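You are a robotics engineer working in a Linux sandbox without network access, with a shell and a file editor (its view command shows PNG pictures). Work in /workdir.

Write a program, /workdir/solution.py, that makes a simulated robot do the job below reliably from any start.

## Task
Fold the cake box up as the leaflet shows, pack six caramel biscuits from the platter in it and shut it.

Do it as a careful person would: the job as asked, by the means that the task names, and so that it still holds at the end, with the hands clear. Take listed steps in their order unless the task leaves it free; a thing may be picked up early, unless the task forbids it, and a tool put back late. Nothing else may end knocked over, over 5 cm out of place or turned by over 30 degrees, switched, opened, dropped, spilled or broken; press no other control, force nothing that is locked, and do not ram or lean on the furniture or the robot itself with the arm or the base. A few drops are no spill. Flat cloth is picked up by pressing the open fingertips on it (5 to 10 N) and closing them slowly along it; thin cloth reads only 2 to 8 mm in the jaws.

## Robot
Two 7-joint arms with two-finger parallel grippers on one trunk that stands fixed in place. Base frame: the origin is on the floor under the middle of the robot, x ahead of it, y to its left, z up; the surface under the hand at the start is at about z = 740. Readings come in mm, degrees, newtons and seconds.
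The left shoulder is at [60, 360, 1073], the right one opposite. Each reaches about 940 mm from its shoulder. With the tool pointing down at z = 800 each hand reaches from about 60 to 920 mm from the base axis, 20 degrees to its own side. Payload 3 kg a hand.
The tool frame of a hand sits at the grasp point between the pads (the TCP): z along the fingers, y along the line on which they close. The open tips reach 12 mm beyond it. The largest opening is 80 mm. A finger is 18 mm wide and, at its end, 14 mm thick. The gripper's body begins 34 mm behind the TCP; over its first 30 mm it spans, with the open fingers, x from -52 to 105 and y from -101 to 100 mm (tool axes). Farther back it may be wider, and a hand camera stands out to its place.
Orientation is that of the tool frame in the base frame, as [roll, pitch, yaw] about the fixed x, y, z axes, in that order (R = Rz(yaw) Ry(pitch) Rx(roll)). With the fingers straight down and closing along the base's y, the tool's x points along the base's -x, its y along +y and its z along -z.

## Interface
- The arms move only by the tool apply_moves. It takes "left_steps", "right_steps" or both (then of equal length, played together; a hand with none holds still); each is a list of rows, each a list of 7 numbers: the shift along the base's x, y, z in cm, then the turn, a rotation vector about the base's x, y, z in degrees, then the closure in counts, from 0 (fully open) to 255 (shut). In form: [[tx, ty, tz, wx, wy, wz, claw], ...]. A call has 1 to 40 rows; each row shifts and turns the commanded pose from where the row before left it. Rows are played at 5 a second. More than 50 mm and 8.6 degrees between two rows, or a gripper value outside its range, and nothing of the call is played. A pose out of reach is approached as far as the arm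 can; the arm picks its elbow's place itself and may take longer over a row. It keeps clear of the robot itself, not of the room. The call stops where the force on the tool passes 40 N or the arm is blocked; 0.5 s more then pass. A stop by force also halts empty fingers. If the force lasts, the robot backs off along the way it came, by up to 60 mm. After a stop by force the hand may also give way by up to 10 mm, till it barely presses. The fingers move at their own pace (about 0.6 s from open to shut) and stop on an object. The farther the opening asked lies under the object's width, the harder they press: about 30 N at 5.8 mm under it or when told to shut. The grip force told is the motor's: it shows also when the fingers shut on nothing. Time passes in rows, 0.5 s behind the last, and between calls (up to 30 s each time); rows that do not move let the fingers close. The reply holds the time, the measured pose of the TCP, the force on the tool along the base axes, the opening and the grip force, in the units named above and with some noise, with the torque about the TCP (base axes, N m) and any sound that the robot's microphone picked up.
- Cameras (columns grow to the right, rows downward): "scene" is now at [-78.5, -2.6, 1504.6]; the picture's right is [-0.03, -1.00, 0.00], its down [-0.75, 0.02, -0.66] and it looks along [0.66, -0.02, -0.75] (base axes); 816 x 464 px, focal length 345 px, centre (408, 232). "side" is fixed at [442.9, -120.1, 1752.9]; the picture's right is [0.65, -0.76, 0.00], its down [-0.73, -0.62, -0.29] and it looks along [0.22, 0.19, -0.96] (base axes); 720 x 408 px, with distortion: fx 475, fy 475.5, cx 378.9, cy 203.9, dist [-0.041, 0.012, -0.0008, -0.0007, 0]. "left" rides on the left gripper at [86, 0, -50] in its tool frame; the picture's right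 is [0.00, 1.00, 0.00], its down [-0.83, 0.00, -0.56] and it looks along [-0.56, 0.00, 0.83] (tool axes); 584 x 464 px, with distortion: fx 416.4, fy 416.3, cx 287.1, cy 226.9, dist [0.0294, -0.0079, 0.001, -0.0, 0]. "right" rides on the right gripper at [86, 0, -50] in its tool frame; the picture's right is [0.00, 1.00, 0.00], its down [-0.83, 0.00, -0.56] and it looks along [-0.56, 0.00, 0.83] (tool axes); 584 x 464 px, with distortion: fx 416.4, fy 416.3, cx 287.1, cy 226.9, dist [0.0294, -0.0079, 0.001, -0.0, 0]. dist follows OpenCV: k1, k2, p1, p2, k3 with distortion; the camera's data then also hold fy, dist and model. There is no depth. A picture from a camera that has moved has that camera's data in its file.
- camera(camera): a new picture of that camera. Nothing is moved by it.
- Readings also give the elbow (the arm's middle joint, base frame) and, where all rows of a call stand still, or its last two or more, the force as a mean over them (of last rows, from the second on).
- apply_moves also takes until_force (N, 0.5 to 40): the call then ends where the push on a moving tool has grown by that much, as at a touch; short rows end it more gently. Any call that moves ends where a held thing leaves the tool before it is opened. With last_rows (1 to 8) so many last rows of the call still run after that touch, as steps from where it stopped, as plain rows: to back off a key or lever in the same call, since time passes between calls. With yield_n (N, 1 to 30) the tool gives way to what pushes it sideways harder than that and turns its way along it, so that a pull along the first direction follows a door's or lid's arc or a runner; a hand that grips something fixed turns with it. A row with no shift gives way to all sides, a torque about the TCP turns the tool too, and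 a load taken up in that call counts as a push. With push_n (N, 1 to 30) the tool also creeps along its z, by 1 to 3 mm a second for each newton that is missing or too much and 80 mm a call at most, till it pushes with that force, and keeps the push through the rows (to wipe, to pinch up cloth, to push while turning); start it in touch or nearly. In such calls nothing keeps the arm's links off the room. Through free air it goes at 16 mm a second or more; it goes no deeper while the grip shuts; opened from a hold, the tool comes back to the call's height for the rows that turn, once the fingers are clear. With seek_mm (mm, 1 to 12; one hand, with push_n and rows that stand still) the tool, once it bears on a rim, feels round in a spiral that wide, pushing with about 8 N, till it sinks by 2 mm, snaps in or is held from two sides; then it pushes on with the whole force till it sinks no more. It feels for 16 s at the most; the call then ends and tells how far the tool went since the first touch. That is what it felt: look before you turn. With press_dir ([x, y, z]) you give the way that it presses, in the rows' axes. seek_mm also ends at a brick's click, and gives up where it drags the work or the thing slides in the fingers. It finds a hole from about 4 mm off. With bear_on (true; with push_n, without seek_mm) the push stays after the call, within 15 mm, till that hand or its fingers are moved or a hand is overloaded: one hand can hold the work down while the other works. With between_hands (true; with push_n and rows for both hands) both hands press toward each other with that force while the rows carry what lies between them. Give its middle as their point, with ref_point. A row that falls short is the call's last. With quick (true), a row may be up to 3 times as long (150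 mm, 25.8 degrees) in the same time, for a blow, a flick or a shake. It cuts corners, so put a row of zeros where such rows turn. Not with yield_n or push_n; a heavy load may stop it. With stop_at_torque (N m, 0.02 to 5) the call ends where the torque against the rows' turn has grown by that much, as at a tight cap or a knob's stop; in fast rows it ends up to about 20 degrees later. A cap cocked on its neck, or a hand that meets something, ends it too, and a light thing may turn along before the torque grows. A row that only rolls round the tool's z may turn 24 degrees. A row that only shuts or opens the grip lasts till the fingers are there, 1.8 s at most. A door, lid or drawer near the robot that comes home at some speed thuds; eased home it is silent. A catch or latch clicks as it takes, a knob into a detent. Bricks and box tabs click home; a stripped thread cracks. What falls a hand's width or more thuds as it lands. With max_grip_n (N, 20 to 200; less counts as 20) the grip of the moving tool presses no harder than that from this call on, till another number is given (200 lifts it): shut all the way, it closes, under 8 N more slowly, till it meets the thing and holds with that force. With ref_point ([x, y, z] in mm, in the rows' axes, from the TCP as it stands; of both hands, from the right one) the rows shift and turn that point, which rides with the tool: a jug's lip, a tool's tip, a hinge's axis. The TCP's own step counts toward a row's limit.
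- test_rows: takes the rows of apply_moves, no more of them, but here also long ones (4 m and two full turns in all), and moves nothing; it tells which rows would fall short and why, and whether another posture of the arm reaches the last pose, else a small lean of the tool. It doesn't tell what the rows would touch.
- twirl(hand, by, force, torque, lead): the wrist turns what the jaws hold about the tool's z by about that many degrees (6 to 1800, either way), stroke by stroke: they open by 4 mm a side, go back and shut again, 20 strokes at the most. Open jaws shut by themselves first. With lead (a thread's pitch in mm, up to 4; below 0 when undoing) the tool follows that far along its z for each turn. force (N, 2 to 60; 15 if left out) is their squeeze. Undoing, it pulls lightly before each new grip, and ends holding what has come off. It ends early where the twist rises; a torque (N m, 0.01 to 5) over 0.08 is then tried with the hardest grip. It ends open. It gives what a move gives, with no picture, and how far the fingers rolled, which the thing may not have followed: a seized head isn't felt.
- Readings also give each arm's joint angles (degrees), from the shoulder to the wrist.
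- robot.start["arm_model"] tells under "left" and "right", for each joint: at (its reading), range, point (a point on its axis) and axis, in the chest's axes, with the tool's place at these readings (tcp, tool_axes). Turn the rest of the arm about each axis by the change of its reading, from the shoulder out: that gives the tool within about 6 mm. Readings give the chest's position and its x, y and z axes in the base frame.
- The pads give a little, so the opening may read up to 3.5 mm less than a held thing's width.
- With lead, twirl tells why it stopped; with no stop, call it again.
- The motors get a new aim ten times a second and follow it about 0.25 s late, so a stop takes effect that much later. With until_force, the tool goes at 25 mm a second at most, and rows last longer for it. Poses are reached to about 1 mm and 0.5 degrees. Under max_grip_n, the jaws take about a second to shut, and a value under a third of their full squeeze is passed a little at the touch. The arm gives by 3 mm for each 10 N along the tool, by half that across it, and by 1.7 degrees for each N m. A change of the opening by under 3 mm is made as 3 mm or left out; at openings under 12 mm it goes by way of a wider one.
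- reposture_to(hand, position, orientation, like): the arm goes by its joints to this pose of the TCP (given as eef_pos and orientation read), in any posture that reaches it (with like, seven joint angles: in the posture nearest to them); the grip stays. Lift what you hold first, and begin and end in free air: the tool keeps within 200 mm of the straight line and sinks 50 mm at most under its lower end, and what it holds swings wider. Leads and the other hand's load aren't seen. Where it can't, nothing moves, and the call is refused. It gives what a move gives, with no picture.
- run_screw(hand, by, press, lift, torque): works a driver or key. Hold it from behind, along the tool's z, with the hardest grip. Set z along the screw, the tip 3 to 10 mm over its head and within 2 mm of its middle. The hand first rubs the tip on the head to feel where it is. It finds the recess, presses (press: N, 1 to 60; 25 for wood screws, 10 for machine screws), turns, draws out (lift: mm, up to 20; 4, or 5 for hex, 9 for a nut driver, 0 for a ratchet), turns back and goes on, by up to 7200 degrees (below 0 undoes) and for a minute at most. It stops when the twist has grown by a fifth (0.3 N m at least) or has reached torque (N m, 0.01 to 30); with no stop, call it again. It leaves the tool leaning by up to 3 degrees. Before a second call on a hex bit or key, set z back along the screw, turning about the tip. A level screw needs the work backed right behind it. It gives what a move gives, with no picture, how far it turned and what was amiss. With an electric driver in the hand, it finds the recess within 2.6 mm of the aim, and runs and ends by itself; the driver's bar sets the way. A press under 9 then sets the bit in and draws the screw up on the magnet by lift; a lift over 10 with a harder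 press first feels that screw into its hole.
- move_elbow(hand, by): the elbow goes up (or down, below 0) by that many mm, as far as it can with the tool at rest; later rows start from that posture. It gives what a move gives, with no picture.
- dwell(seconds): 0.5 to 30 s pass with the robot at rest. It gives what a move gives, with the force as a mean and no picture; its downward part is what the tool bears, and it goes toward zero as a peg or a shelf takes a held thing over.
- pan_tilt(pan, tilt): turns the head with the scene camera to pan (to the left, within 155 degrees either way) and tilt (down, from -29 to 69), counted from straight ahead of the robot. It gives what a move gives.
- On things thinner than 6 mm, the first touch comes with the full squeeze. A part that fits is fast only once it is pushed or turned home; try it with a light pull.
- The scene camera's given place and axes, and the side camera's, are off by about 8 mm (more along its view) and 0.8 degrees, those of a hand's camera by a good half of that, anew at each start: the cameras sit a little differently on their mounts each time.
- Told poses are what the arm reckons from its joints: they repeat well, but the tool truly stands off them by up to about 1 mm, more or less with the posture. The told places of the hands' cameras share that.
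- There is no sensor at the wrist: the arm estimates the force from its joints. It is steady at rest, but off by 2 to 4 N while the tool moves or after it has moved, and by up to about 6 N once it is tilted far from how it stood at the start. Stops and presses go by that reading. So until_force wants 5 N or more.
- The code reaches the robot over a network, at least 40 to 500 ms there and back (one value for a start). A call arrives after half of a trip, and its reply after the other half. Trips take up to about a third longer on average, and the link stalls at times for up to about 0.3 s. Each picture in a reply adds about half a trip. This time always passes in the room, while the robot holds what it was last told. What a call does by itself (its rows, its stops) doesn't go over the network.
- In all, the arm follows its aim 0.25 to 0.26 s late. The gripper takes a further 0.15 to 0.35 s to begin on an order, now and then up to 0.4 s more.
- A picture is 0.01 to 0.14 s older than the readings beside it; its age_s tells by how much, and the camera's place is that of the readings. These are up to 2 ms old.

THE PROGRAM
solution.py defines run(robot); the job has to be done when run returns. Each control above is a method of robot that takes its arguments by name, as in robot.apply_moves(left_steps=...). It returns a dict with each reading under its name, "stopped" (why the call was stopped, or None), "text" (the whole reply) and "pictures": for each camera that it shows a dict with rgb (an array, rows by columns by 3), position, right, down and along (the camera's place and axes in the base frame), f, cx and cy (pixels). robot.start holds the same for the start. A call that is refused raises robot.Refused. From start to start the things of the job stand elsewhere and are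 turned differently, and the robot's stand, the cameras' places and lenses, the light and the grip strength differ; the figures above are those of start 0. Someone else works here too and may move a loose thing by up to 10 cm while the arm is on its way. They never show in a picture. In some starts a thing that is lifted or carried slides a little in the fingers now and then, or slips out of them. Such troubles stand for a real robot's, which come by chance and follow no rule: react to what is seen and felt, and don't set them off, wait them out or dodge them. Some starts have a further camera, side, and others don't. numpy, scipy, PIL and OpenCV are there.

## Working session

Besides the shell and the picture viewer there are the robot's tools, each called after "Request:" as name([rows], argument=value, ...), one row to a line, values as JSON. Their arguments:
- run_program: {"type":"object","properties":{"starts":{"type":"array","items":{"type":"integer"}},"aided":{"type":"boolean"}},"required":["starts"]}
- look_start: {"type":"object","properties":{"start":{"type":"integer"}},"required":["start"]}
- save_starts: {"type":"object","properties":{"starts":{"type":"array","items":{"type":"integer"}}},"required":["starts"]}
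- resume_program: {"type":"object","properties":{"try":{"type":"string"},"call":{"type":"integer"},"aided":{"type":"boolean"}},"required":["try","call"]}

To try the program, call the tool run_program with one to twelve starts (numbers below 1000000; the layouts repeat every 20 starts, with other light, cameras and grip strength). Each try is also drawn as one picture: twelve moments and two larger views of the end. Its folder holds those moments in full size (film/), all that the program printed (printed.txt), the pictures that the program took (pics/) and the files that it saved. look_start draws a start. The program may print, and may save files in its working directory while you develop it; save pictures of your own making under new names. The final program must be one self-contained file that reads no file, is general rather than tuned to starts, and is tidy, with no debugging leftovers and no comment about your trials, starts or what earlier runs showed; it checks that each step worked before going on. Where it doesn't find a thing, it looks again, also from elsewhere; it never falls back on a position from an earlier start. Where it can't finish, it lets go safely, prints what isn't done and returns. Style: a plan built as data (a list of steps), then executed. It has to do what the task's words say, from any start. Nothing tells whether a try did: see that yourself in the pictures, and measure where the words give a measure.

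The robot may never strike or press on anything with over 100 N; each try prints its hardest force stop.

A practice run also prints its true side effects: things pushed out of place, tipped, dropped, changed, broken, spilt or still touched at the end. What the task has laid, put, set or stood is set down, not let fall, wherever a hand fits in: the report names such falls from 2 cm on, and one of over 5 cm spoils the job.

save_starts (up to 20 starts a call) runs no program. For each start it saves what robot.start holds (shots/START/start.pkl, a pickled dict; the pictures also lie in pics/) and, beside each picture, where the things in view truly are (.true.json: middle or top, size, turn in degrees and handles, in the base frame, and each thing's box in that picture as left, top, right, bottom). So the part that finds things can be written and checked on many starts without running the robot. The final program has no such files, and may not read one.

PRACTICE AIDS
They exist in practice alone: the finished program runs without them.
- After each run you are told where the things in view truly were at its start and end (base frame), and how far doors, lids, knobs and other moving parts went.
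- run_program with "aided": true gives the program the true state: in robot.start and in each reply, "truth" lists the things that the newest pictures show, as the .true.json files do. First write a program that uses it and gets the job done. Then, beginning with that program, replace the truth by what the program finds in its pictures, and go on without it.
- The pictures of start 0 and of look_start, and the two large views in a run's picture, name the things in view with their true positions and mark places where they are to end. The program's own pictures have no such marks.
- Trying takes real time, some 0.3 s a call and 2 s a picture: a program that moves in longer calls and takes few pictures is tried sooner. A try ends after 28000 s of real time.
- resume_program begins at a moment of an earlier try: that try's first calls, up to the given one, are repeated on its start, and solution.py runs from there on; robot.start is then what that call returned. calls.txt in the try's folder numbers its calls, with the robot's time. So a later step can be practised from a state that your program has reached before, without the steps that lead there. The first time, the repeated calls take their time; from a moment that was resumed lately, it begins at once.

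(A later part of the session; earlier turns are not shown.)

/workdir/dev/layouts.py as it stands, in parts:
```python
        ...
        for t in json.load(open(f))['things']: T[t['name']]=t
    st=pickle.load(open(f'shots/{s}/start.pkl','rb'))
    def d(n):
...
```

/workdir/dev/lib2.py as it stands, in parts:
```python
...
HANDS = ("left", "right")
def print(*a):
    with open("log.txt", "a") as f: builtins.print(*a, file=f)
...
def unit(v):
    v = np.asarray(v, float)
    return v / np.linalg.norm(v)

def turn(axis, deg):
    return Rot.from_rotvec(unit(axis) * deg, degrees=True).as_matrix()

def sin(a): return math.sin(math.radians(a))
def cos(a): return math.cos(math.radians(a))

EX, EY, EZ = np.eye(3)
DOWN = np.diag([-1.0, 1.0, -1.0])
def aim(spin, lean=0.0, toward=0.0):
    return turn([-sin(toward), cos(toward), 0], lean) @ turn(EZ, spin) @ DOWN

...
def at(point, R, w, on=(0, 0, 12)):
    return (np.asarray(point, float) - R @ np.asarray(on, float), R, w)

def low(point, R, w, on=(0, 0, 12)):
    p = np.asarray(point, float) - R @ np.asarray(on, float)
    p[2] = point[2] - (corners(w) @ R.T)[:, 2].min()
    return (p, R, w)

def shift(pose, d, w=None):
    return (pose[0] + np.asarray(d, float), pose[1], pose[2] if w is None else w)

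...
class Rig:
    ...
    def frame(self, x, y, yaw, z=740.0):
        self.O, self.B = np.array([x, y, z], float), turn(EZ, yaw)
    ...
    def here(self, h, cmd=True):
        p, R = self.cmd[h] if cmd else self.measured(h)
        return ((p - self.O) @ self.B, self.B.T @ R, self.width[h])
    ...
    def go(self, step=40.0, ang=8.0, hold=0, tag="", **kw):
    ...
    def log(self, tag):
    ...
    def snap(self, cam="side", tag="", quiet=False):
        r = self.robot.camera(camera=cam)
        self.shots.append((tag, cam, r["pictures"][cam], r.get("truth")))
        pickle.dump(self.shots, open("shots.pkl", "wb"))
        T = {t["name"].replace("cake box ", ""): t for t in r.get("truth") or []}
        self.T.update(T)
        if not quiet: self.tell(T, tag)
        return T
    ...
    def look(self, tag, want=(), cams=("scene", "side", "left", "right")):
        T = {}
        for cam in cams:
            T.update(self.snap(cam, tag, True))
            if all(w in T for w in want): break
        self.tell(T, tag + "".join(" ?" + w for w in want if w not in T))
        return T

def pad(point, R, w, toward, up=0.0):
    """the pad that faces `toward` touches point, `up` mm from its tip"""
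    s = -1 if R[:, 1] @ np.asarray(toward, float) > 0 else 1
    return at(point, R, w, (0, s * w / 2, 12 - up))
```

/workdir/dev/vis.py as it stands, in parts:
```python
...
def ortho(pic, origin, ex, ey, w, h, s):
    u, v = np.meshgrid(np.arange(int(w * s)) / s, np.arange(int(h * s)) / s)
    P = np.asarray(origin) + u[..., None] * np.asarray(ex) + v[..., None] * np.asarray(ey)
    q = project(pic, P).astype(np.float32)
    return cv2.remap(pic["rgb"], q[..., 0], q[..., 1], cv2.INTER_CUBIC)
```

Request:
run_program(starts=[0], aided=true)

```text
start 0: the program ran to its end; ended at 140 s after 56 calls; force stops 0; side effects: cake box is still touched; cake box right side is still touched; picture: runs/013_start0/film.png
truly, at the start (base frame, mm): cake box middle [527.0, 110.0, 741.0], turned -3.0 degrees; caramel biscuit middle [764.0, -233.0, 758.0], turned 82.0 degrees; cake box inside top [527.0, 112.0, 743.0], turned -3.0 degrees; caramel biscuit middle [775.0, -158.0, 758.0], turned 122.0 degrees; caramel biscuit middle [687.0, -223.0, 758.0], turned 162.0 degrees; caramel biscuit middle [698.0, -147.0, 758.0], turned -158.0 degrees; caramel biscuit middle [610.0, -212.0, 758.0], turned -118.0 degrees; caramel biscuit middle [621.0, -136.0, 758.0], turned -78.0 degrees; cake box right back ear middle [648.0, 222.0, 741.0], turned to 0.0 degrees (shut 90.0, open 0.0); cake box right side middle [641.0, 103.0, 741.0], turned to 0.0 degrees (shut 90.0, open 0.0); cake box right lid wing middle [645.0, 340.0, 741.0], turned to 0.0 degrees (shut 90.0, open 0.0); cake box back wall middle [534.0, 229.0, 741.0], turned to -0.0 degrees (shut 90.0, open 0.0); cake box lid middle [541.0, 343.0, 741.0], turned to 0.0 degrees (shut 90.0, open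 0.0); cake box inner wall middle [516.0, -64.0, 741.0], turned to 0.0 degrees (shut 90.0, open 0.0); cake box leaflet middle [947.0, 155.0, 873.0], turned -84.0 degrees; cake box wall top middle [518.0, -37.0, 741.0], turned to -0.0 degrees (shut 90.0, open 0.0)
truly, at the end (base frame, mm): cake box middle [517.0, 143.0, 741.0], turned -1.0 degrees; caramel biscuit middle [764.0, -233.0, 758.0], turned 82.0 degrees; cake box inside top [517.0, 145.0, 743.0], turned -1.0 degrees; caramel biscuit middle [775.0, -158.0, 758.0], turned 122.0 degrees; caramel biscuit middle [687.0, -223.0, 758.0], turned 162.0 degrees; caramel biscuit middle [698.0, -147.0, 758.0], turned -158.0 degrees; caramel biscuit middle [610.0, -212.0, 758.0], turned -118.0 degrees; caramel biscuit middle [621.0, -136.0, 758.0], turned -78.0 degrees; cake box right back ear middle [633.0, 260.0, 742.0], turned to 1.2 degrees (shut 90.0, open 0.0); cake box left side middle [409.0, 145.0, 758.0], turned to 42.4 degrees (shut 90.0, open 0.0); cake box back wall middle [519.0, 263.0, 741.0], turned to 0.1 degrees (shut 90.0, open 0.0); cake box left front ear middle [407.0, 25.0, 758.0], turned to 0.2 degrees (shut 90.0, open 0.0); cake box right side middle [631.0, 141.0, 742.0], turned to 0.2 degrees (shut 90.0, open 0.0); cake box front wall middle [515.0, 24.0, 742.0], turned to 0.1 degrees (shut 90.0, open 0.0); cake box wall top middle [514.0, -4.0, 742.0], turned to -0.1 degrees (shut 90.0, open 0.0); cake box inner wall middle [514.0, -31.0, 742.0], turned to -0.0 degrees (shut 90.0, open 0.0)
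truly, parts that move: cake box right back ear turns from 90 (shut) to 0 (open) degrees: 0 at the start, 0 to 1.6 on the way, 1.2 at the end; cake box right side turns from 90 (shut) to 0 (open) degrees: 0 at the start, 0 to 0.3 on the way, 0.2 at the end; cake box right lid wing turns from 90 (shut) to 0 (open) degrees: 0 at the start, 0 to 0.1 on the way, 0.1 at the end; cake box back wall turns from 90 (shut) to 0 (open) degrees: -0 at the start, -0 to 0.1 on the way, 0.1 at the end; cake box lid turns from 90 (shut) to 0 (open) degrees: 0 at the start, -0.1 to 0 on the way, -0.1 at the end; cake box inner wall turns from 90 (shut) to 0 (open) degrees: 0 at the start, 0 to 0 on the way, -0 at the end; cake box wall top turns from 90 (shut) to 0 (open) degrees: -0 at the start, -0.1 to -0 on the way, -0.1 at the end; cake box left side turns from 90 (shut) to 0 (open) degrees: -0 at the start, -0 to 76.7 on the way, 42.4 at the end
```

```bash
cd /workdir; dev/L 200
```

```text
[4] over: L(0,59,60) e(0.2,-0.8,-0.5)/0.3 F(1,-0,2) w59 R(-200,-250,250) e(-0.1,-0.3,-0.4)/0.3 F(1,0,1) w80 
[6] press: L(1,60,3) e(0.8,-0.2,2.6)/0.2 F(-1,3,10) w59 
[8] drag [0, 10] 3: L(1,69,3) e(1.2,-1.3,2.7)/0.2 F(1,-2,10) w59 
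[9] drag [0, 20] 3: L(0,78,3) e(0.4,-1.9,2.6)/0.2 F(2,-3,8) w59 
[10] drag [0, 50] 10: L(1,109,3) e(0.5,-1.0,2.9)/0.2 F(1,-3,10) w59 
[12] drag [-10, 50] 3: L(-8,110,3) e(1.6,0.4,2.8)/0.3 F(6,0,10) w58 
[13] drag [-20, 50] 3: L(-18,110,3) e(2.3,0.1,2.8)/0.3 F(5,1,8) w59 
[14] drag [-50, 50] 10: L(-48,110,3) e(1.7,0.0,2.7)/0.3 F(5,-0,9) w59 
[16] drag [-30, 50] 3: L(-31,109,3) e(-0.6,-0.6,2.6)/0.2 F(-5,2,12) w59 
[18] drag [-30, 30] 3: L(-29,91,3) e(0.8,0.5,2.6)/0.3 F(2,6,10) w59 
[20] drag [-50, 80] 20: L(-50,137,3) e(-0.0,-2.8,2.8)/0.2 F(1,-3,12) w59 
[20] up: L(-50,139,39) e(-0.2,-0.9,-1.8)/0.1 F(1,-0,1) w59 
    dragged |  | box ([507.0, 149.0, 741.0], -5.0, 0)
[24] hold: L(90,64,3) e(0.2,-1.1,8.1)/0.2 F(-6,3,21) w20 
[26] hold: L(15,74,3) e(0.1,-0.9,8.0)/0.2 F(-6,3,23) w20 
[29] under: R(-103,-60,14) e(-0.3,0.4,0.4)/0.2 F(1,-0,-0) w80 
[34] to 60: R(-75,-60,46) e(-2.0,-0.4,-0.4)/0.4 F(-4,-4,-2) w80 
    at 60 | n.side 51; f.back ear 2 | box ([511.0, 147.0, 741.0], -4.0, 0)
[40] hold: L(70,74,3) e(-0.3,-0.8,8.2)/0.3 F(-6,1,22) w20 
    rest 60 | n.side 24; f.back ear 1 | box ([510.0, 148.0, 741.0], -4.0, 0)
[44] to 90: R(-53,-60,39) e(-2.4,0.2,1.8)/0.5 F(-4,-2,3) w80 
    at 90 | n.side 76; f.back ear 1 | box ([514.0, 146.0, 741.0], -3.0, 0)
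    rest 90 | n.side 38; f.back ear 1 | box ([514.0, 146.0, 741.0], -3.0, 0)
[51] to 105: R(-53,-60,39) e(-11.3,0.3,2.6)/0.8 F(-3,1,0) w80 ['right hand out of reach, approached as far as the arm can: row 13 (row 13: the arm would meet the other arm; short by 3.0 mm and 0.0 deg
    at 105 | n.side 75; f.back ear 1 | box ([514.0, 145.0, 741.0], -2.0, 0)
[52] : R(-53,-60,40) e(42.9,0.2,-4.1)/38.1 F(-3,1,1) w80 ['right hand out of reach, approached as far as the arm can: row 1 (row 1: the arm would meet the other arm; short by 5.0 mm and 0.0 degrees)']
    rest 105 | n.side 75; f.back ear 1 | box ([514.0, 145.0, 741.0], -2.0, 0)
[57] to 120: R(-51,-60,38) e(-18.3,0.0,4.3)/1.7 F(-5,-2,3) w80 ['right hand out of reach, approached as far as the arm can: row 17 (row 17: the arm would meet the other arm; short by 3.0 mm and 0.0 de
    at 120 | n.side 77; f.back ear 1 | box ([515.0, 145.0, 741.0], -2.0, 0)
    rest 120 | n.side 42; f.back ear 1 | box ([515.0, 145.0, 741.0], -2.0, 0)
[65] to 135: R(-51,-60,39) e(-26.4,0.2,10.7)/0.6 F(-3,0,2) w80 ['right hand out of reach, approached as far as the arm can: row 14 (row 14: the arm would meet the other arm; short by 3.0 mm and 0.0 de
    at 135 | n.side 76; f.back ear 1 | box ([515.0, 144.0, 741.0], -2.0, 0)
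[66] : R(-51,-60,39) e(35.6,0.1,-6.6)/29.6 F(-3,-0,1) w80 ['right hand out of reach, approached as far as the arm can: row 1 (row 1: the arm would meet the other arm; short by 10.0 mm and 0.0 degrees)
    rest 135 | n.side 76; f.back ear 1 | box ([515.0, 144.0, 741.0], -2.0, 0)
[70] to 150: R(-51,-60,38) e(-32.5,-0.3,17.5)/1.0 F(-5,-0,1) w80 ['right hand out of reach, approached as far as the arm can: row 14 (row 14: the arm would meet the other arm; short by 3.0 mm and 0.0 
    at 150 | n.side 74; f.back ear 1 | box ([516.0, 144.0, 741.0], -2.0, 0)
    rest 150 | n.side 42; f.back ear 1 | box ([516.0, 144.0, 741.0], -1.0, 0)
[78] to 170: R(-52,-60,39) e(-37.8,-0.0,29.7)/0.8 F(-4,-1,2) w80 ['right hand out of reach, approached as far as the arm can: row 11 (row 11: the arm would meet the other arm; short by 3.0 mm and 0.0 
    at 170 | n.side 72; f.back ear 1 | box ([517.0, 143.0, 741.0], -1.0, 0)
    rest 170 | n.side 42; f.back ear 1 | box ([517.0, 143.0, 741.0], -1.0, 0)
[87] to 170: R(-52,-60,39) e(-38.1,0.2,29.9)/1.7 F(0,-0,-1) w80 ['right hand out of reach, approached as far as the arm can: row 12 (row 12: the arm would meet the other arm; short by 3.0 mm and 0.0 d
    at 170 | n.side 42; f.back ear 1 | box ([517.0, 143.0, 741.0], -1.0, 0)
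[109] : R(-52,-60,39) e(20.8,0.3,-6.2)/17.1 F(0,0,-1) w80 ['right hand out of reach, approached as far as the arm can: row 1 (row 1: the arm would meet the other arm; short by 10.0 mm and 0.0 degrees)
    rest 170 | n.side 42; f.back ear 1 | box ([517.0, 143.0, 741.0], -1.0, 0)
    later | n.side 42; f.back ear 1 | box ([517.0, 143.0, 741.0], -1.0, 0)
```

```bash
cd /workdir; cat >> dev/lib2.py <<'E'

SHOULDER = {"left": np.array([60, 360, 1073.0]), "right": np.array([60, -360, 1073.0])}
def press(a, h, point, R, w, depth=7.0, tag="hold"):
    """come down on the card at point and bear on it"""
    P = low([point[0], point[1], point[2] if len(point) > 2 else 3.0], R, w)
    u = (SHOULDER[h] - a.O) @ a.B - P[0]; u[2] = 0; u = unit(u)
    a.go(**{h: shift(P, [0, 0, 8])})
    a.go(**{h: [P, shift(P, u * depth / 3 - EZ * depth)]}, step=4, hold=1, tag=tag)
    return P
E
cp dev/lib2.py solution.py; cat >> solution.py <<'E'

def run(robot):
    a = Rig(robot)
    a.frame(527, 110, -3.4)
    Y = -50
    Rh = aim(0, 32, 80)
    a.go(left=low([20, 65, 60], Rh, 0), right=low([-200, -150, 200], aim(90), 80), tag="over")
    press(a, "left", [20, 65], Rh, 0)
    def arc(f):
        beta = float(np.interp(f, [0, 30, 90], [55, 45, 0]))
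        side = float(np.interp(f, [30, 70, 150], [0, 15, 15]))
        r = 48.1 - 12
        n = np.array([sin(f), 0, cos(f)]); d = np.array([-cos(f), 0, sin(f)])
        h = np.array([-89.4, Y, 1.5]) - 1.5 * n
        R = turn(EY, -beta) @ aim(90, side, -90)
        if f + beta < 90: return pad(h + 48.1 * d, R, 80, EX, 12)
        return pad(h + r * d + EZ * 9 * sin(side) * (f > 120), R, 80, EX)
    a.go(right=[shift(arc(-15), [-50, 0, 60]), shift(arc(-15), [-30, 0, -10]), arc(-15)], tag="under")
    f0 = -15
    for top, dwell in ((90, 0), (105, 0), (120, 0), (135, 0), (150, 0), (170, 0), (170, 20)):
        a.go(right=[arc(f) for f in range(f0, top + 1, 5)], step=10, hold=2, tag=f"to {top}")
        if dwell: robot.dwell(seconds=dwell)
        a.look(f"at {top}", ["left side"])
        f0 = 5 * int(top * 0.4 / 5)
        a.go(right=[arc(f) for f in range(top, f0 - 1, -5)], step=10, hold=2)
        a.look(f"rest {top}", ["left side"])
    robot.dwell(seconds=30)
    a.look(f"later", ["left side"])
E
```

```text
(no output)
```

Request:
run_program(starts=[0], aided=true)

```text
start 0: the program ran to its end; ended at 130 s after 35 calls; force stops 0; side effects: cake box is still touched; cake box lid is still touched; picture: runs/014_start0/film.png
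truly, at the start (base frame, mm): cake box middle [527.0, 110.0, 741.0], turned -3.0 degrees; caramel biscuit middle [764.0, -233.0, 758.0], turned 82.0 degrees; cake box inside top [527.0, 112.0, 743.0], turned -3.0 degrees; caramel biscuit middle [775.0, -158.0, 758.0], turned 122.0 degrees; caramel biscuit middle [687.0, -223.0, 758.0], turned 162.0 degrees; caramel biscuit middle [698.0, -147.0, 758.0], turned -158.0 degrees; caramel biscuit middle [610.0, -212.0, 758.0], turned -118.0 degrees; caramel biscuit middle [621.0, -136.0, 758.0], turned -78.0 degrees; cake box right back ear middle [648.0, 222.0, 741.0], turned to 0.0 degrees (shut 90.0, open 0.0); cake box right side middle [641.0, 103.0, 741.0], turned to 0.0 degrees (shut 90.0, open 0.0); cake box right lid wing middle [645.0, 340.0, 741.0], turned to 0.0 degrees (shut 90.0, open 0.0); cake box back wall middle [534.0, 229.0, 741.0], turned to -0.0 degrees (shut 90.0, open 0.0); cake box lid middle [541.0, 343.0, 741.0], turned to 0.0 degrees (shut 90.0, open 0.0); cake box inner wall middle [516.0, -64.0, 741.0], turned to 0.0 degrees (shut 90.0, open 0.0); cake box leaflet middle [947.0, 155.0, 873.0], turned -84.0 degrees; cake box wall top middle [518.0, -37.0, 741.0], turned to -0.0 degrees (shut 90.0, open 0.0)
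truly, at the end (base frame, mm): cake box middle [546.0, 106.0, 741.0], turned 4.0 degrees; caramel biscuit middle [764.0, -233.0, 758.0], turned 82.0 degrees; cake box inside top [546.0, 108.0, 743.0], turned 4.0 degrees; caramel biscuit middle [775.0, -158.0, 758.0], turned 122.0 degrees; caramel biscuit middle [687.0, -223.0, 758.0], turned 162.0 degrees; caramel biscuit middle [698.0, -147.0, 758.0], turned -158.0 degrees; caramel biscuit middle [610.0, -212.0, 758.0], turned -118.0 degrees; caramel biscuit middle [621.0, -136.0, 758.0], turned -78.0 degrees; cake box left side middle [451.0, 99.0, 765.0], turned to 75.2 degrees (shut 90.0, open 0.0); cake box back wall middle [537.0, 225.0, 741.0], turned to -0.0 degrees (shut 90.0, open 0.0); cake box left front ear middle [460.0, -21.0, 765.0], turned to -0.0 degrees (shut 90.0, open 0.0); cake box right back ear middle [651.0, 233.0, 742.0], turned to 1.3 degrees (shut 90.0, open 0.0); cake box left back ear middle [442.0, 217.0, 765.0], turned to -0.1 degrees (shut 90.0, open 0.0); cake box right side middle [660.0, 115.0, 742.0], turned to 0.0 degrees (shut 90.0, open 0.0); cake box front wall middle [555.0, -13.0, 742.0], turned to -0.0 degrees (shut 90.0, open 0.0); cake box wall top middle [558.0, -40.0, 742.0], turned to -0.0 degrees (shut 90.0, open 0.0)
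truly, parts that move: cake box right back ear turns from 90 (shut) to 0 (open) degrees: 0 at the start, 0 to 2.5 on the way, 1.3 at the end; cake box right side turns from 90 (shut) to 0 (open) degrees: 0 at the start, 0 to 0 on the way, 0 at the end; cake box right lid wing turns from 90 (shut) to 0 (open) degrees: 0 at the start, 0 to 0.1 on the way, 0.1 at the end; cake box back wall turns from 90 (shut) to 0 (open) degrees: -0 at the start, -0 to 2.6 on the way, -0 at the end; cake box lid turns from 90 (shut) to 0 (open) degrees: 0 at the start, 0 to 0 on the way, 0 at the end; cake box inner wall turns from 90 (shut) to 0 (open) degrees: 0 at the start, 0 to 0 on the way, 0 at the end; cake box wall top turns from 90 (shut) to 0 (open) degrees: -0 at the start, -0 to -0 on the way, -0 at the end; cake box left back ear turns from 90 (shut) to 0 (open) degrees: 0 at the start, -0.1 to 0 on the way, -0.1 at the end
```

```bash
cd /workdir; dev/L 200
```

```text
[3] over: L(20,65,69) e(-0.4,-0.0,0.4)/0.4 F(0,-0,2) w0 R(-200,-150,200) e(0.1,-0.4,0.2)/0.3 F(1,-1,0) w80 
[6] hold: L(20,65,10) e(2.0,-0.8,5.8)/1.6 F(3,-0,12) w0 
[8] under: R(-103,-50,14) e(0.0,-0.5,0.7)/0.1 F(-0,-0,-2) w80 
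[14] to 90: R(-51,-51,38) e(-0.4,-0.6,0.6)/0.4 F(-4,-3,-0) w80 
    at 90 | back wall 3; n.side 72; f.back ear 2 | box ([538.0, 109.0, 746.0], 1.0, 3)
    rest 90 | n.side 36; f.back ear 1 | box ([537.0, 109.0, 741.0], 1.0, 0)
[22] to 105: R(-42,-50,38) e(-0.5,-0.3,1.6)/0.5 F(-5,-1,2) w80 
    at 105 | n.side 79; f.back ear 1 | box ([541.0, 107.0, 741.0], 2.0, 0)
    rest 105 | n.side 41; f.back ear 1 | box ([541.0, 107.0, 741.0], 3.0, 0)
[31] to 120: R(-33,-51,35) e(-0.3,-0.7,1.5)/0.4 F(-3,0,0) w80 
    at 120 | n.side 88; f.back ear 1 | box ([542.0, 107.0, 741.0], 3.0, 0)
    rest 120 | n.side 46; f.back ear 1 | box ([542.0, 107.0, 741.0], 3.0, 0)
[40] to 135: R(-26,-51,33) e(-0.8,-0.9,2.1)/0.4 F(-4,-3,1) w80 
    at 135 | n.side 97; f.back ear 1 | box ([543.0, 107.0, 741.0], 3.0, 0)
    rest 135 | n.side 52; f.back ear 1 | box ([543.0, 107.0, 741.0], 3.0, 0)
[50] to 150 CLEAR 20 body/block@19: R(-20,-50,27) e(-0.8,-0.3,3.5)/0.6 F(-5,0,5) w80 
    at 150 | n.side 110; f.back ear 1 | box ([543.0, 107.0, 741.0], 3.0, 0)
[56]  CLEAR 20 body/block@1: R(-72,-48,48) e(1.1,-0.5,0.8)/0.2 F(-1,-0,-0) w80 
    rest 150 | n.side 58; f.back ear 1 | box ([544.0, 106.0, 741.0], 4.0, 0)
[62] to 170 CLEAR 20 body/block@17: R(-14,-50,17) e(0.7,-0.4,5.2)/0.6 F(-2,-2,11) w80 
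    at 170 | n.side 133; f.back ear 1 | box ([544.0, 106.0, 741.0], 4.0, 0)
[67]  CLEAR 20 body/block@5: R(-69,-48,48) e(0.4,-0.5,1.3)/0.2 F(-0,-0,-2) w80 
    rest 170 | n.side 70; f.back ear 1 | box ([545.0, 106.0, 741.0], 4.0, 0)
[73] to 170 CLEAR 20 body/block@16: R(-15,-51,16) e(-0.5,-0.7,4.4)/0.7 F(-3,-1,9) w80 
    at 170 | n.side 130; f.back ear 1 | box ([545.0, 106.0, 741.0], 4.0, 0)
[99]  CLEAR 20 body/block@5: R(-69,-48,47) e(0.5,-0.9,0.6)/0.2 F(0,-1,-1) w80 
    rest 170 | n.side 75; f.back ear 1 | box ([546.0, 106.0, 741.0], 4.0, 0)
    later | n.side 75; f.back ear 1 | box ([546.0, 106.0, 741.0], 4.0, 0)
```

```bash
cd /workdir; cat > dev/edges.py <<'E'
import pickle,sys,numpy as np,cv2
sys.path.insert(0,'dev'); from vis import *
ims=[]
for s in range(20):
    st=pickle.load(open(f'shots/{s}/start.pkl','rb')); pic={k:(np.array(v) if isinstance(v,list) else v) for k,v in st['pictures']['scene'].items()}
    o=ortho(pic,[1150,950,740],[0,-1,0],[-1,0,0],1600,950,0.25)
    f=o.astype(float)+1; b=np.log(f[...,2]/f[...,0]); ref=np.median(b[90:150,50:330]); 
    m=(b>ref-0.2)&(f.sum(2)>150)
    ys,xs=[],[]
    for u in range(60,340,3):
        col=np.convolve(m[:,u],np.ones(4),'same')>=4; i=np.nonzero(col[140:215])[0]
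        if len(i): ys.append(950-u*4); xs.append(1150-(i.max()+140+1.5)*4)
    ys,xs=np.array(ys),np.array(xs); best=None
    rng=np.random.default_rng(0)
    for _ in range(400):
        i,j=rng.choice(len(ys),2,replace=False); k=(xs[i]-xs[j])/(ys[i]-ys[j]); r=np.abs(xs-xs[i]-k*(ys-ys[i]))<4
        if abs(k)<.3 and (best is None or r.sum()>best.sum()): best=r
    k,c=np.polyfit(ys[best],xs[best],1)
    print(s,f'edge x(y=0)={c:.0f} x(200)={c+200*k:.0f} yaw={-np.degrees(np.arctan(k)):.1f}',best.sum())
    cv2.putText(o,str(s),(5,20),0,.7,(255,255,0),2); ims.append(o)
cv2.imwrite('v/orthos.png',np.vstack([np.hstack(ims[i:i+4]) for i in range(0,20,4)])[...,::-1])
E
python3 dev/edges.py
```

```text
0 edge x(y=0)=381 x(200)=379 yaw=0.4 59
1 edge x(y=0)=400 x(200)=402 yaw=-0.7 81
2 edge x(y=0)=405 x(200)=407 yaw=-0.5 48
3 edge x(y=0)=393 x(200)=390 yaw=1.0 94
4 edge x(y=0)=411 x(200)=414 yaw=-0.8 60
5 edge x(y=0)=382 x(200)=379 yaw=0.9 81
6 edge x(y=0)=409 x(200)=410 yaw=-0.2 83
7 edge x(y=0)=398 x(200)=402 yaw=-1.0 74
8 edge x(y=0)=417 x(200)=419 yaw=-0.4 70
9 edge x(y=0)=411 x(200)=411 yaw=0.2 84
10 edge x(y=0)=426 x(200)=424 yaw=0.7 44
11 edge x(y=0)=397 x(200)=397 yaw=0.1 59
12 edge x(y=0)=404 x(200)=405 yaw=-0.3 47
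13 edge x(y=0)=406 x(200)=406 yaw=-0.1 85
14 edge x(y=0)=399 x(200)=398 yaw=0.3 50
15 edge x(y=0)=406 x(200)=405 yaw=0.3 67
16 edge x(y=0)=400 x(200)=400 yaw=0.0 63
17 edge x(y=0)=288 x(200)=288 yaw=-0.0 49
18 edge x(y=0)=399 x(200)=398 yaw=0.3 67
19 edge x(y=0)=396 x(200)=398 yaw=-0.5 52
```

View /workdir/v/orthos.png

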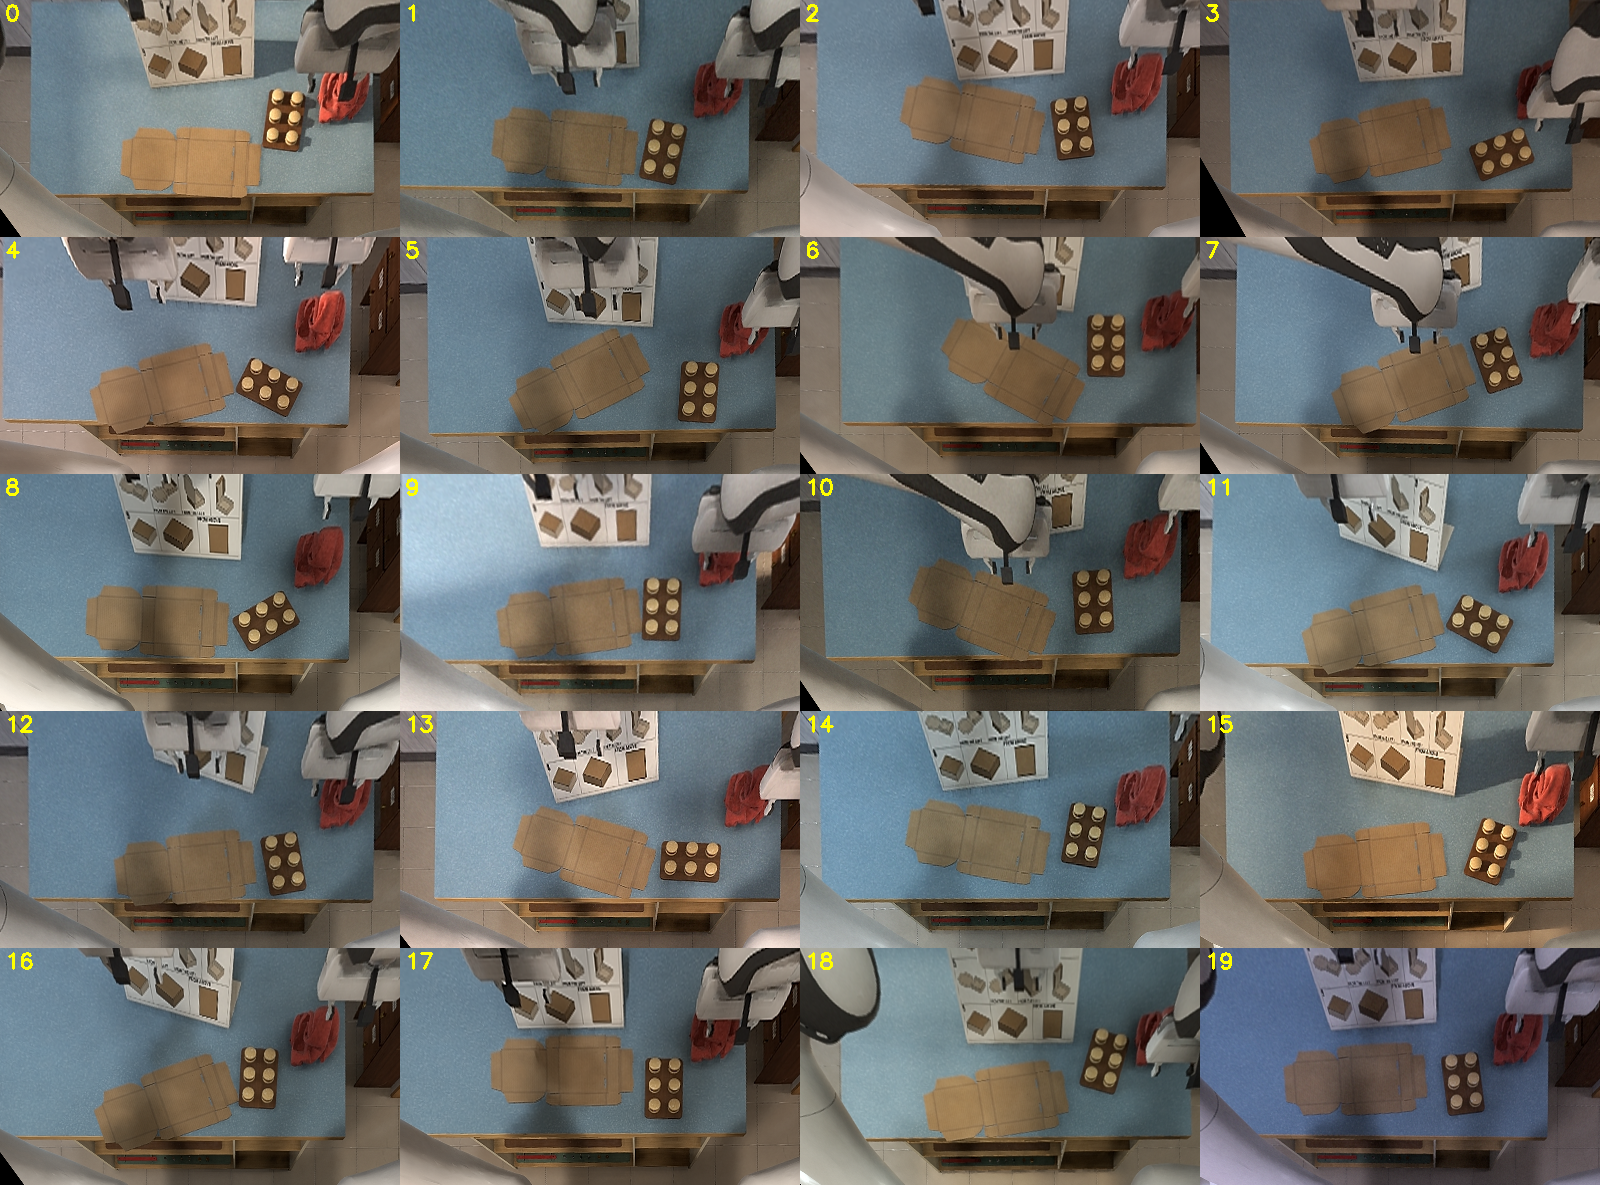

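```bash
cd /workdir; cp dev/lib2.py solution.py; cat >> solution.py <<'E'

def run(robot):
    a = Rig(robot)
    a.frame(650, 203, 0)
    def reframe(tag):
        T = {}
        for cam in ("scene", "side"):
            T.update(a.snap(cam, tag, True))
            if "cake box" in T: break
        b = T["cake box"]; old = a.O.copy(); a.frame(*b["centre"][:2], b["yaw"])
        print("  ==", tag, "moved", a.O - old, "yaw", b["yaw"])
    a.go(left=([-50, 200, 250], aim(0), 80), right=low([-200, -450, 250], aim(0), 80))
    reframe("start")
    for name, R, w, depth, d, st in (("flat1", aim(0), 80, 1.5, (-30, 0), 5), ("flat5", aim(0), 80, 5, (-30, 0), 5), ("flat8", aim(0), 80, 8, (-30, 0), 5),
                           ("shut3", aim(0), 0, 3, (-30, 0), 5), ("shut3y", aim(0), 0, 3, (0, 30), 5), ("shut3+x", aim(0), 0, 3, (30, 0), 5),
                           ("leanx", aim(0, 20, 0), 0, 3, (-30, 0), 5), ("lean-x", aim(0, 20, 180), 0, 3, (-30, 0), 5), ("leany", aim(0, 15, 90), 0, 3, (30, 0), 5),
                           ("slow", aim(0), 80, 4, (-30, 0), 1), ("fast", aim(0), 80, 4, (30, 0), 15)):
        a.go(left=low([0, 40, 40], R, w))
        press(a, "left", [0, 40], R, w, depth, tag="")
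        P = a.here("left")
        a.go(left=shift(P, [d[0], d[1], 0]), step=st, tag=name)
        a.go(left=[shift(a.here("left"), [0, 0, 15]), shift(a.here("left"), [0, 150, 150])])
        reframe(name)
E
```

```text
(no output)
```

Request:
run_program(starts=[17], aided=true)

```text
start 17: the program ran to its end; ended at 92 s after 68 calls; force stops 3, the hardest at 40 N; side effects: none; picture: runs/015_start17/film.png
truly, at the start (base frame, mm): cake box middle [650.0, 203.0, 741.0], turned 0.0 degrees; caramel biscuit middle [496.0, -154.0, 758.0], turned -51.0 degrees; cake box inside top [650.0, 205.0, 743.0], turned 0.0 degrees; caramel biscuit middle [574.0, -156.0, 758.0], turned 29.0 degrees; caramel biscuit middle [498.0, -78.0, 758.0], turned -91.0 degrees; caramel biscuit middle [654.0, -81.0, 758.0], turned 69.0 degrees; caramel biscuit middle [576.0, -80.0, 758.0], turned -11.0 degrees; caramel biscuit middle [652.0, -157.0, 758.0], turned 109.0 degrees; cake box left back ear middle [536.0, 322.0, 741.0], turned to 0.0 degrees (shut 90.0, open 0.0); cake box back wall middle [650.0, 323.0, 741.0], turned to -0.0 degrees (shut 90.0, open 0.0); cake box left side middle [536.0, 203.0, 741.0], turned to 0.0 degrees (shut 90.0, open 0.0); platter middle [575.0, -118.0, 744.0], turned -91.0 degrees; cake box left lid wing middle [545.0, 440.0, 741.0], turned to 0.0 degrees (shut 90.0, open 0.0); cake box lid middle [649.0, 437.0, 741.0], turned to 0.0 degrees (shut 90.0, open 0.0); cake box right back ear middle [764.0, 322.0, 741.0], turned to 0.0 degrees (shut 90.0, open 0.0); cake box right side middle [764.0, 203.0, 741.0], turned to 0.0 degrees (shut 90.0, open 0.0)
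truly, at the end (base frame, mm): cake box middle [562.0, 200.0, 741.0], turned -1.0 degrees; caramel biscuit middle [496.0, -154.0, 758.0], turned -51.0 degrees; cake box inside top [562.0, 201.0, 743.0], turned -1.0 degrees; caramel biscuit middle [574.0, -156.0, 758.0], turned 29.0 degrees; caramel biscuit middle [498.0, -78.0, 758.0], turned -91.0 degrees; caramel biscuit middle [654.0, -81.0, 758.0], turned 69.0 degrees; caramel biscuit middle [576.0, -80.0, 758.0], turned -11.0 degrees; caramel biscuit middle [652.0, -157.0, 758.0], turned 109.0 degrees; cake box lid middle [566.0, 433.0, 741.0], turned to 0.0 degrees (shut 90.0, open 0.0); cake box back wall middle [564.0, 319.0, 741.0], turned to -0.0 degrees (shut 90.0, open 0.0); cake box right lid wing middle [671.0, 434.0, 742.0], turned to 0.0 degrees (shut 90.0, open 0.0); cake box left lid wing middle [462.0, 438.0, 742.0], turned to 0.0 degrees (shut 90.0, open 0.0); cake box right back ear middle [678.0, 316.0, 742.0], turned to 0.2 degrees (shut 90.0, open 0.0); cake box left back ear middle [450.0, 320.0, 742.0], turned to 0.2 degrees (shut 90.0, open 0.0); cake box lid flap middle [568.0, 542.0, 741.0], turned to 0.0 degrees (shut 90.0, open 0.0); cake box right side middle [676.0, 197.0, 742.0], turned to 0.2 degrees (shut 90.0, open 0.0)
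truly, parts that move: cake box left back ear turns from 90 (shut) to 0 (open) degrees: 0 at the start, 0 to 0.2 on the way, 0.2 at the end; cake box back wall turns from 90 (shut) to 0 (open) degrees: -0 at the start, -0 to -0 on the way, -0 at the end; cake box left side turns from 90 (shut) to 0 (open) degrees: 0 at the start, 0 to 0.2 on the way, 0.2 at the end; cake box left lid wing turns from 90 (shut) to 0 (open) degrees: 0 at the start, 0 to 0 on the way, 0 at the end; cake box lid turns from 90 (shut) to 0 (open) degrees: 0 at the start, 0 to 0 on the way, 0 at the end; cake box right back ear turns from 90 (shut) to 0 (open) degrees: 0 at the start, 0 to 0.2 on the way, 0.2 at the end; cake box right side turns from 90 (shut) to 0 (open) degrees: 0 at the start, 0 to 0.2 on the way, 0.2 at the end; cake box lid flap turns from 90 (shut) to 0 (open) degrees: 0 at the start, 0 to 0 on the way, 0 at the end
```

```bash
cd /workdir; dev/L 200
```

```text
  == start moved [0. 0. 0.] yaw 0.0
[8] flat1: L(-30,40,3) e(0.3,-0.5,1.9)/0.1 F(3,-1,6) w80 
  == flat1 moved [-13.   0.   0.] yaw 0.0
[16] flat5: L(-29,40,3) e(2.4,-0.6,5.2)/0.4 F(4,0,8) w80 
  == flat5 moved [-19.  -1.   0.] yaw 0.0
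[24] flat8: L(-28,40,3) e(4.9,-0.4,8.1)/0.7 F(7,1,12) w80 
  == flat8 moved [-24.   0.   0.] yaw 0.0
[32] shut3: L(-31,40,3) e(0.3,-0.0,3.2)/0.4 F(2,0,7) w0 
  == shut3 moved [-13.   0.   0.] yaw -1.0
[37] : L(-1,40,3) e(0.3,0.1,3.1)/0.2 F(-0,-0,2) w0 ['stopped in row 4 (left hand): the force on the tool passed its limit at 40 N (the readings are from after the stop); the commanded pose is now the 
[39] shut3y: L(-1,70,4) e(0.2,0.0,0.7)/0.1 F(-0,-1,0) w0 
  == shut3y moved [0. 1. 0.] yaw -1.0
[47] shut3+x: L(20,40,3) e(-9.3,-0.3,2.9)/0.2 F(-1,-0,3) w0 ['stopped in row 6 (left hand): the force on the tool passed its limit at 40 N (the readings are from after the stop); the commanded pose is
  == shut3+x moved [17. -1.  0.] yaw 0.0
[55] leanx: L(-29,40,6) e(2.0,-0.5,2.9)/0.5 F(2,0,7) w0 
  == leanx moved [-24.   0.   0.] yaw -1.0
[63] lean-x: L(-29,40,6) e(1.6,-0.5,3.3)/0.4 F(2,0,6) w0 
  == lean-x moved [-23.   0.   0.] yaw -2.0
[70] leany: L(29,40,6) e(-0.1,0.0,2.6)/0.1 F(-1,1,6) w0 
  == leany moved [24. -2.  0.] yaw -1.0
[83] slow: L(-28,40,3) e(3.5,-0.6,4.3)/0.4 F(4,1,9) w80 
  == slow moved [-24.   0.   0.] yaw -1.0
[90] fast: L(13,40,4) e(-15.4,-0.3,4.5)/0.1 F(1,-0,1) w80 ['stopped in row 2 (left hand): the force on the tool passed its limit at 40 N (the readings are from after the stop); the commanded pose is n
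  == fast moved [11.  0.  0.] yaw -1.0
```

```bash
cd /workdir; python3 - <<'E'
s=open('dev/lib2.py').read()
s+='''
def split(h, R):
    """(swing rotation vector, spin) of an orientation"""
    up = -R[:, 2]
    ax = np.cross(EZ, up); n = np.linalg.norm(ax)
    swing = ax / n * math.degrees(math.atan2(n, up[2])) if n > 1e-9 else np.zeros(3)
    S = Rot.from_rotvec(-swing, degrees=True).as_matrix() @ R @ DOWN
    mid = -73 if h == "left" else 73
    return swing, (math.degrees(math.atan2(S[1, 0], S[0, 0])) - mid + 180) % 360 - 180 + mid

def between(h, P, Q, n=4):
    (s0, t0), (s1, t1) = split(h, P[1]), split(h, Q[1])
    return [(P[0] + (Q[0] - P[0]) * t, Rot.from_rotvec(s0 + (s1 - s0) * t, degrees=True).as_matrix() @ aim(t0 + (t1 - t0) * t), P[2] + (Q[2] - P[2]) * t) for t in np.arange(1, n + 1) / n]

def fly(a, z=110, tag="", **to):
    """up to height z, across, down to the poses"""
    paths = {}
    for h, Q in to.items():
        P = a.here(h)
        P1, Q1 = shift(P, EZ * max(0, z - P[0][2])), shift(Q, EZ * max(0, z - Q[0][2]))
        paths[h] = [P1] + between(h, P1, Q1) + [Q]
    a.go(tag=tag, **paths)

def tilted(spin, x=0.0, y=0.0):
    """body leans x degrees toward +X and y degrees toward +Y"""
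    return turn(EY, x) @ turn(EX, -y) @ aim(spin)

def reframe(a, tag, want=()):
    T = a.look(tag, ["cake box", *want])
    b = T.get("cake box")
    if b: a.frame(*b["centre"][:2], b["yaw"])
    return T

def bear(a, h, point, R, w, depth):
    P = low([point[0], point[1], 3.0], R, w)
    u = (SHOULDER[h] - a.O) @ a.B - P[0]; u[2] = 0
    return shift(P, unit(u) * depth / 3 - EZ * depth)
'''
open('dev/lib2.py','w').write(s)
E
cat > dev/steps.py <<'E'

def drag(a, x, y, yaw=0):
    for i in range(4):
        reframe(a, "drag")
        cur = (*a.O[:2], math.degrees(math.atan2(a.B[1, 0], a.B[0, 0])))
        if abs(cur[0] - x) < 4 and abs(cur[1] - y) < 10 and abs(cur[2] - yaw) < 1.5: return
        spots = {"left": ([0, 260], tilted(0, 20, 0)), "right": ([0, -120], tilted(0, -15, -8))}
        fly(a, **{h: low([*p, 12], R, 0) for h, (p, R) in spots.items()})
        a.go(step=4, **{h: bear(a, h, p, R, 0, 3.5) for h, (p, R) in spots.items()}, tag="touch")
        held = {h: a.here(h) for h in HANDS}
        O, B = a.O, a.B
        g = 1.15
        paths = {h: [] for h in HANDS}
        for t in np.linspace(0, g, 6)[1:]:
            Bt = turn(EZ, cur[2] + (yaw - cur[2]) * t); Ot = np.array([cur[0] + (x - cur[0]) * t, cur[1] + (y - cur[1]) * t, 740])
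            for h, (p, R, w) in held.items():
                paths[h].append(((Ot + Bt @ p - O) @ B, B.T @ Bt @ R, w))
        a.go(step=8, **paths, tag="drag")
        a.go(left=shift(a.here("left"), [0, 0, 100]), right=shift(a.here("right"), [0, 0, 100]))

def tilt_far(a, top=60):
    Rh = tilted(-180, 20, 0); spot = [106, 70]; Y = -72
    def hook(t, r=215): return pad([89.4 - r * cos(t), Y, r * sin(t)], tilted(90, -55 - max(0, t) / 6), 50, EX)
    fly(a, left=low([*spot, 12], Rh, 0), right=shift(hook(-4), [-40, 0, 0]))
    down = bear(a, "left", spot, Rh, 0, 7)
    a.go(left=down, right=hook(-4), step=5, tag="pin far")
    a.go(right=[hook(t) for t in range(-4, top + 1, 4)], hold=3, tag="tilt")
    a.look("tilt", ["right side"])
    a.go(right=[hook(t) for t in range(top, 29, -5)])
    ts = np.linspace(30, -4, 9)
    a.go(right=[hook(t) for t in ts], left=[shift(down, [0, 0, 20 * (30 - t) / 34]) for t in ts], tag="lower")
    a.go(left=shift(a.here("left"), [0, 0, 60]))

def sweep(out, hinge, along, spin, side, f, reach=48.1, beta0=55):
    """pose of the hand that folds a flap to f degrees; out: flat flap's direction"""
    out = np.asarray(out, float); axis = np.cross(EZ, out)
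    beta = float(np.interp(f, [0, 30, 90], [beta0, min(45, beta0), 0]))
    tip = float(np.interp(f, [30, 70], [0, 1])) * np.asarray(side, float)
    n = -out * sin(f) + EZ * cos(f); d = out * cos(f) + EZ * sin(f)
    h = out * hinge + np.asarray(along, float) + 1.5 * EZ - 1.5 * n
    R = turn(axis, beta) @ tilted(spin, *tip)
    if f + beta < 90: return pad(h + reach * d, R, 80, -out, 12)
    P = pad(h + (reach - 12) * d, R, 80, -out)
    return shift(P, EZ * 9 * sin(np.linalg.norm(tip)) * min(1, (f + beta - 90) / 30))

def side_up(a, s, top=165, f0=-12):
    holder, worker = ("left", "right") if s < 0 else ("right", "left")
    sy = 1 if holder == "left" else -1
    Rh = tilted(-180 if s < 0 else 0, 14 * s, 12 * sy); spot = [-s * 8, sy * 68]
    arc = lambda f: sweep([s, 0, 0], 89.4, [0, -sy * 62, 0], 90 * sy, (0, -16 * sy), f, beta0=55 if s < 0 else 36)
    fly(a, **{holder: low([*spot, 12], Rh, 0), worker: shift(arc(f0), [s * 25, 0, 0])})
    a.go(**{holder: bear(a, holder, spot, Rh, 0, 9)}, step=4, tag="hold")
    a.go(**{worker: arc(f0)}, step=8, tag="under")
    a.go(**{worker: [arc(f) for f in np.linspace(f0, 90, 18)]}, tag="90")
    a.go(**{worker: [arc(f) for f in np.linspace(95, top, 12)]}, hold=4, tag="top")
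    a.look("top", ["left side" if s < 0 else "right side"])
    a.go(**{worker: [arc(f) for f in np.linspace(top, 70, 10)]})
    a.go(**{worker: shift(a.here(worker), [0, 0, 60]), holder: shift(a.here(holder), [0, 0, 90])}, step=15)

def ear_in(a, s, e, top=165):
    """s: side (+1 far), e: end (+1 back)"""
    holder, worker = ("left", "right") if e < 0 else ("right", "left")
    def at_angle(f):
        d = np.array([-s * sin(f), e * cos(f), 0]); n = np.array([s * cos(f), e * sin(f), 0])
        c = np.array([s * 89.4, e * 91, 12]) + 34 * d + (1.5 + 7.25 * abs(n[0]) + 9 * abs(n[1])) * n
        return at(c + [s * 37.25, 0, 0], aim(-90 * e), 60)
    def squeeze(f):
        w = 3 + 39 * math.tan(math.radians(180 - f))
        return at([s * (90.9 - w / 2), e * 61, 12], aim(-90 * e), w)
    fly(a, **{worker: at_angle(-30)})
    a.go(**{worker: [at_angle(f) for f in range(-20, 121, 10)]}, tag="ear 120")
    a.go(**{worker: [squeeze(f) for f in (128, 140, 150, 158, top)]}, hold=5, tag="ear top")
    name = ("left" if s < 0 else "right") + (" front" if e < 0 else " back") + " ear"
    a.look("top", [name], (worker, "scene", "side"))
    a.go(**{worker: shift(a.here(worker), [0, 0, 50])}, step=12)

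def hold_flat(a, h, depth=5):
    spot, R = ([0, 230], tilted(0, 15, 10)) if h == "left" else ([0, -170], tilted(0, 15, -10))
    fly(a, **{h: low([*spot, 12], R, 0)})
    a.go(**{h: bear(a, h, spot, R, 0, depth)}, step=4, tag="hold")

def away(a, *hands):
    fly(a, z=130, **{h: low([60, 330 if h == "left" else -330, 200], aim(0), a.width[h]) for h in hands})
E
cat dev/lib2.py dev/steps.py > solution.py; cat >> solution.py <<'E'

def run(robot):
    a = Rig(robot)
    a.frame(527, 110, 0)
    away(a, *HANDS)
    drag(a, 464, 220)
    tilt_far(a)
    reframe(a, "tilted", ["right side"])
    side_up(a, -1)
    away(a, *HANDS)
    reframe(a, "near", ["left side"])
    side_up(a, 1, f0=18)
    away(a, *HANDS)
    reframe(a, "far", ["right side"])
E
```

```text
(no output)
```

Request:
run_program(starts=[0], aided=true)

```text
start 0: the program ran to its end; ended at 85 s after 46 calls; force stops 0; side effects: none; picture: runs/016_start0/film.png
truly, at the start (base frame, mm): cake box middle [527.0, 110.0, 741.0], turned -3.0 degrees; caramel biscuit middle [764.0, -233.0, 758.0], turned 82.0 degrees; cake box inside top [527.0, 112.0, 743.0], turned -3.0 degrees; caramel biscuit middle [775.0, -158.0, 758.0], turned 122.0 degrees; caramel biscuit middle [687.0, -223.0, 758.0], turned 162.0 degrees; caramel biscuit middle [698.0, -147.0, 758.0], turned -158.0 degrees; caramel biscuit middle [610.0, -212.0, 758.0], turned -118.0 degrees; caramel biscuit middle [621.0, -136.0, 758.0], turned -78.0 degrees; cake box right back ear middle [648.0, 222.0, 741.0], turned to 0.0 degrees (shut 90.0, open 0.0); cake box right side middle [641.0, 103.0, 741.0], turned to 0.0 degrees (shut 90.0, open 0.0); cake box right lid wing middle [645.0, 340.0, 741.0],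 turned to 0.0 degrees (shut 90.0, open 0.0); cake box back wall middle [534.0, 229.0, 741.0], turned to -0.0 degrees (shut 90.0, open 0.0); cake box lid middle [541.0, 343.0, 741.0], turned to 0.0 degrees (shut 90.0, open 0.0); cake box inner wall middle [516.0, -64.0, 741.0], turned to 0.0 degrees (shut 90.0, open 0.0); cake box leaflet middle [947.0, 155.0, 873.0], turned -84.0 degrees; cake box wall top middle [518.0, -37.0, 741.0], turned to -0.0 degrees (shut 90.0, open 0.0)
truly, at the end (base frame, mm): cake box middle [462.0, 218.0, 741.0], turned 6.0 degrees; caramel biscuit middle [764.0, -233.0, 758.0], turned 82.0 degrees; cake box inside top [462.0, 219.0, 743.0], turned 6.0 degrees; caramel biscuit middle [775.0, -158.0, 758.0], turned 122.0 degrees; caramel biscuit middle [687.0, -223.0, 758.0], turned 162.0 degrees; caramel biscuit middle [698.0, -147.0, 758.0], turned -158.0 degrees; caramel biscuit middle [610.0, -212.0, 758.0], turned -118.0 degrees; caramel biscuit middle [621.0, -136.0, 758.0], turned -78.0 degrees; cake box lid flap middle [426.0, 558.0, 747.0], turned to 0.1 degrees (shut 90.0, open 0.0); cake box right lid wing middle [541.0, 464.0, 746.0], turned to 1.3 degrees (shut 90.0, open 0.0); cake box lid middle [438.0, 450.0, 745.0], turned to -2.0 degrees (shut 90.0, open 0.0); cake box inner wall middle [480.0, 44.0, 743.0], turned to -0.0 degrees (shut 90.0, open 0.0); platter middle [693.0, -185.0, 744.0], turned 82.0 degrees; cake box wall top middle [477.0, 71.0, 742.0], turned to 0.1 degrees (shut 90.0, open 0.0); cake box right back ear middle [556.0, 347.0, 759.0], turned to -1.2 degrees (shut 90.0, open 0.0); cake box right front ear middle [581.0, 109.0, 759.0], turned to 0.1 degrees (shut 90.0, open 0.0)
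truly, parts that move: cake box right back ear turns from 90 (shut) to 0 (open) degrees: 0 at the start, -1.4 to 1.5 on the way, -1.2 at the end; cake box right side turns from 90 (shut) to 0 (open) degrees: 0 at the start, 0 to 89.5 on the way, 45.6 at the end; cake box right lid wing turns from 90 (shut) to 0 (open) degrees: 0 at the start, 0 to 4.9 on the way, 1.3 at the end; cake box back wall turns from 90 (shut) to 0 (open) degrees: -0 at the start, -0 to 21.3 on the way, 2.4 at the end; cake box lid turns from 90 (shut) to 0 (open) degrees: 0 at the start, -2 to 0.1 on the way, -2 at the end; cake box inner wall turns from 90 (shut) to 0 (open) degrees: 0 at the start, 0 to 0 on the way, -0 at the end; cake box wall top turns from 90 (shut) to 0 (open) degrees: -0 at the start, -0 to 0.3 on the way, 0.1 at the end; cake box lid flap turns from 90 (shut) to 0 (open) degrees: 0 at the start, 0 to 0.1 on the way, 0.1 at the end
```

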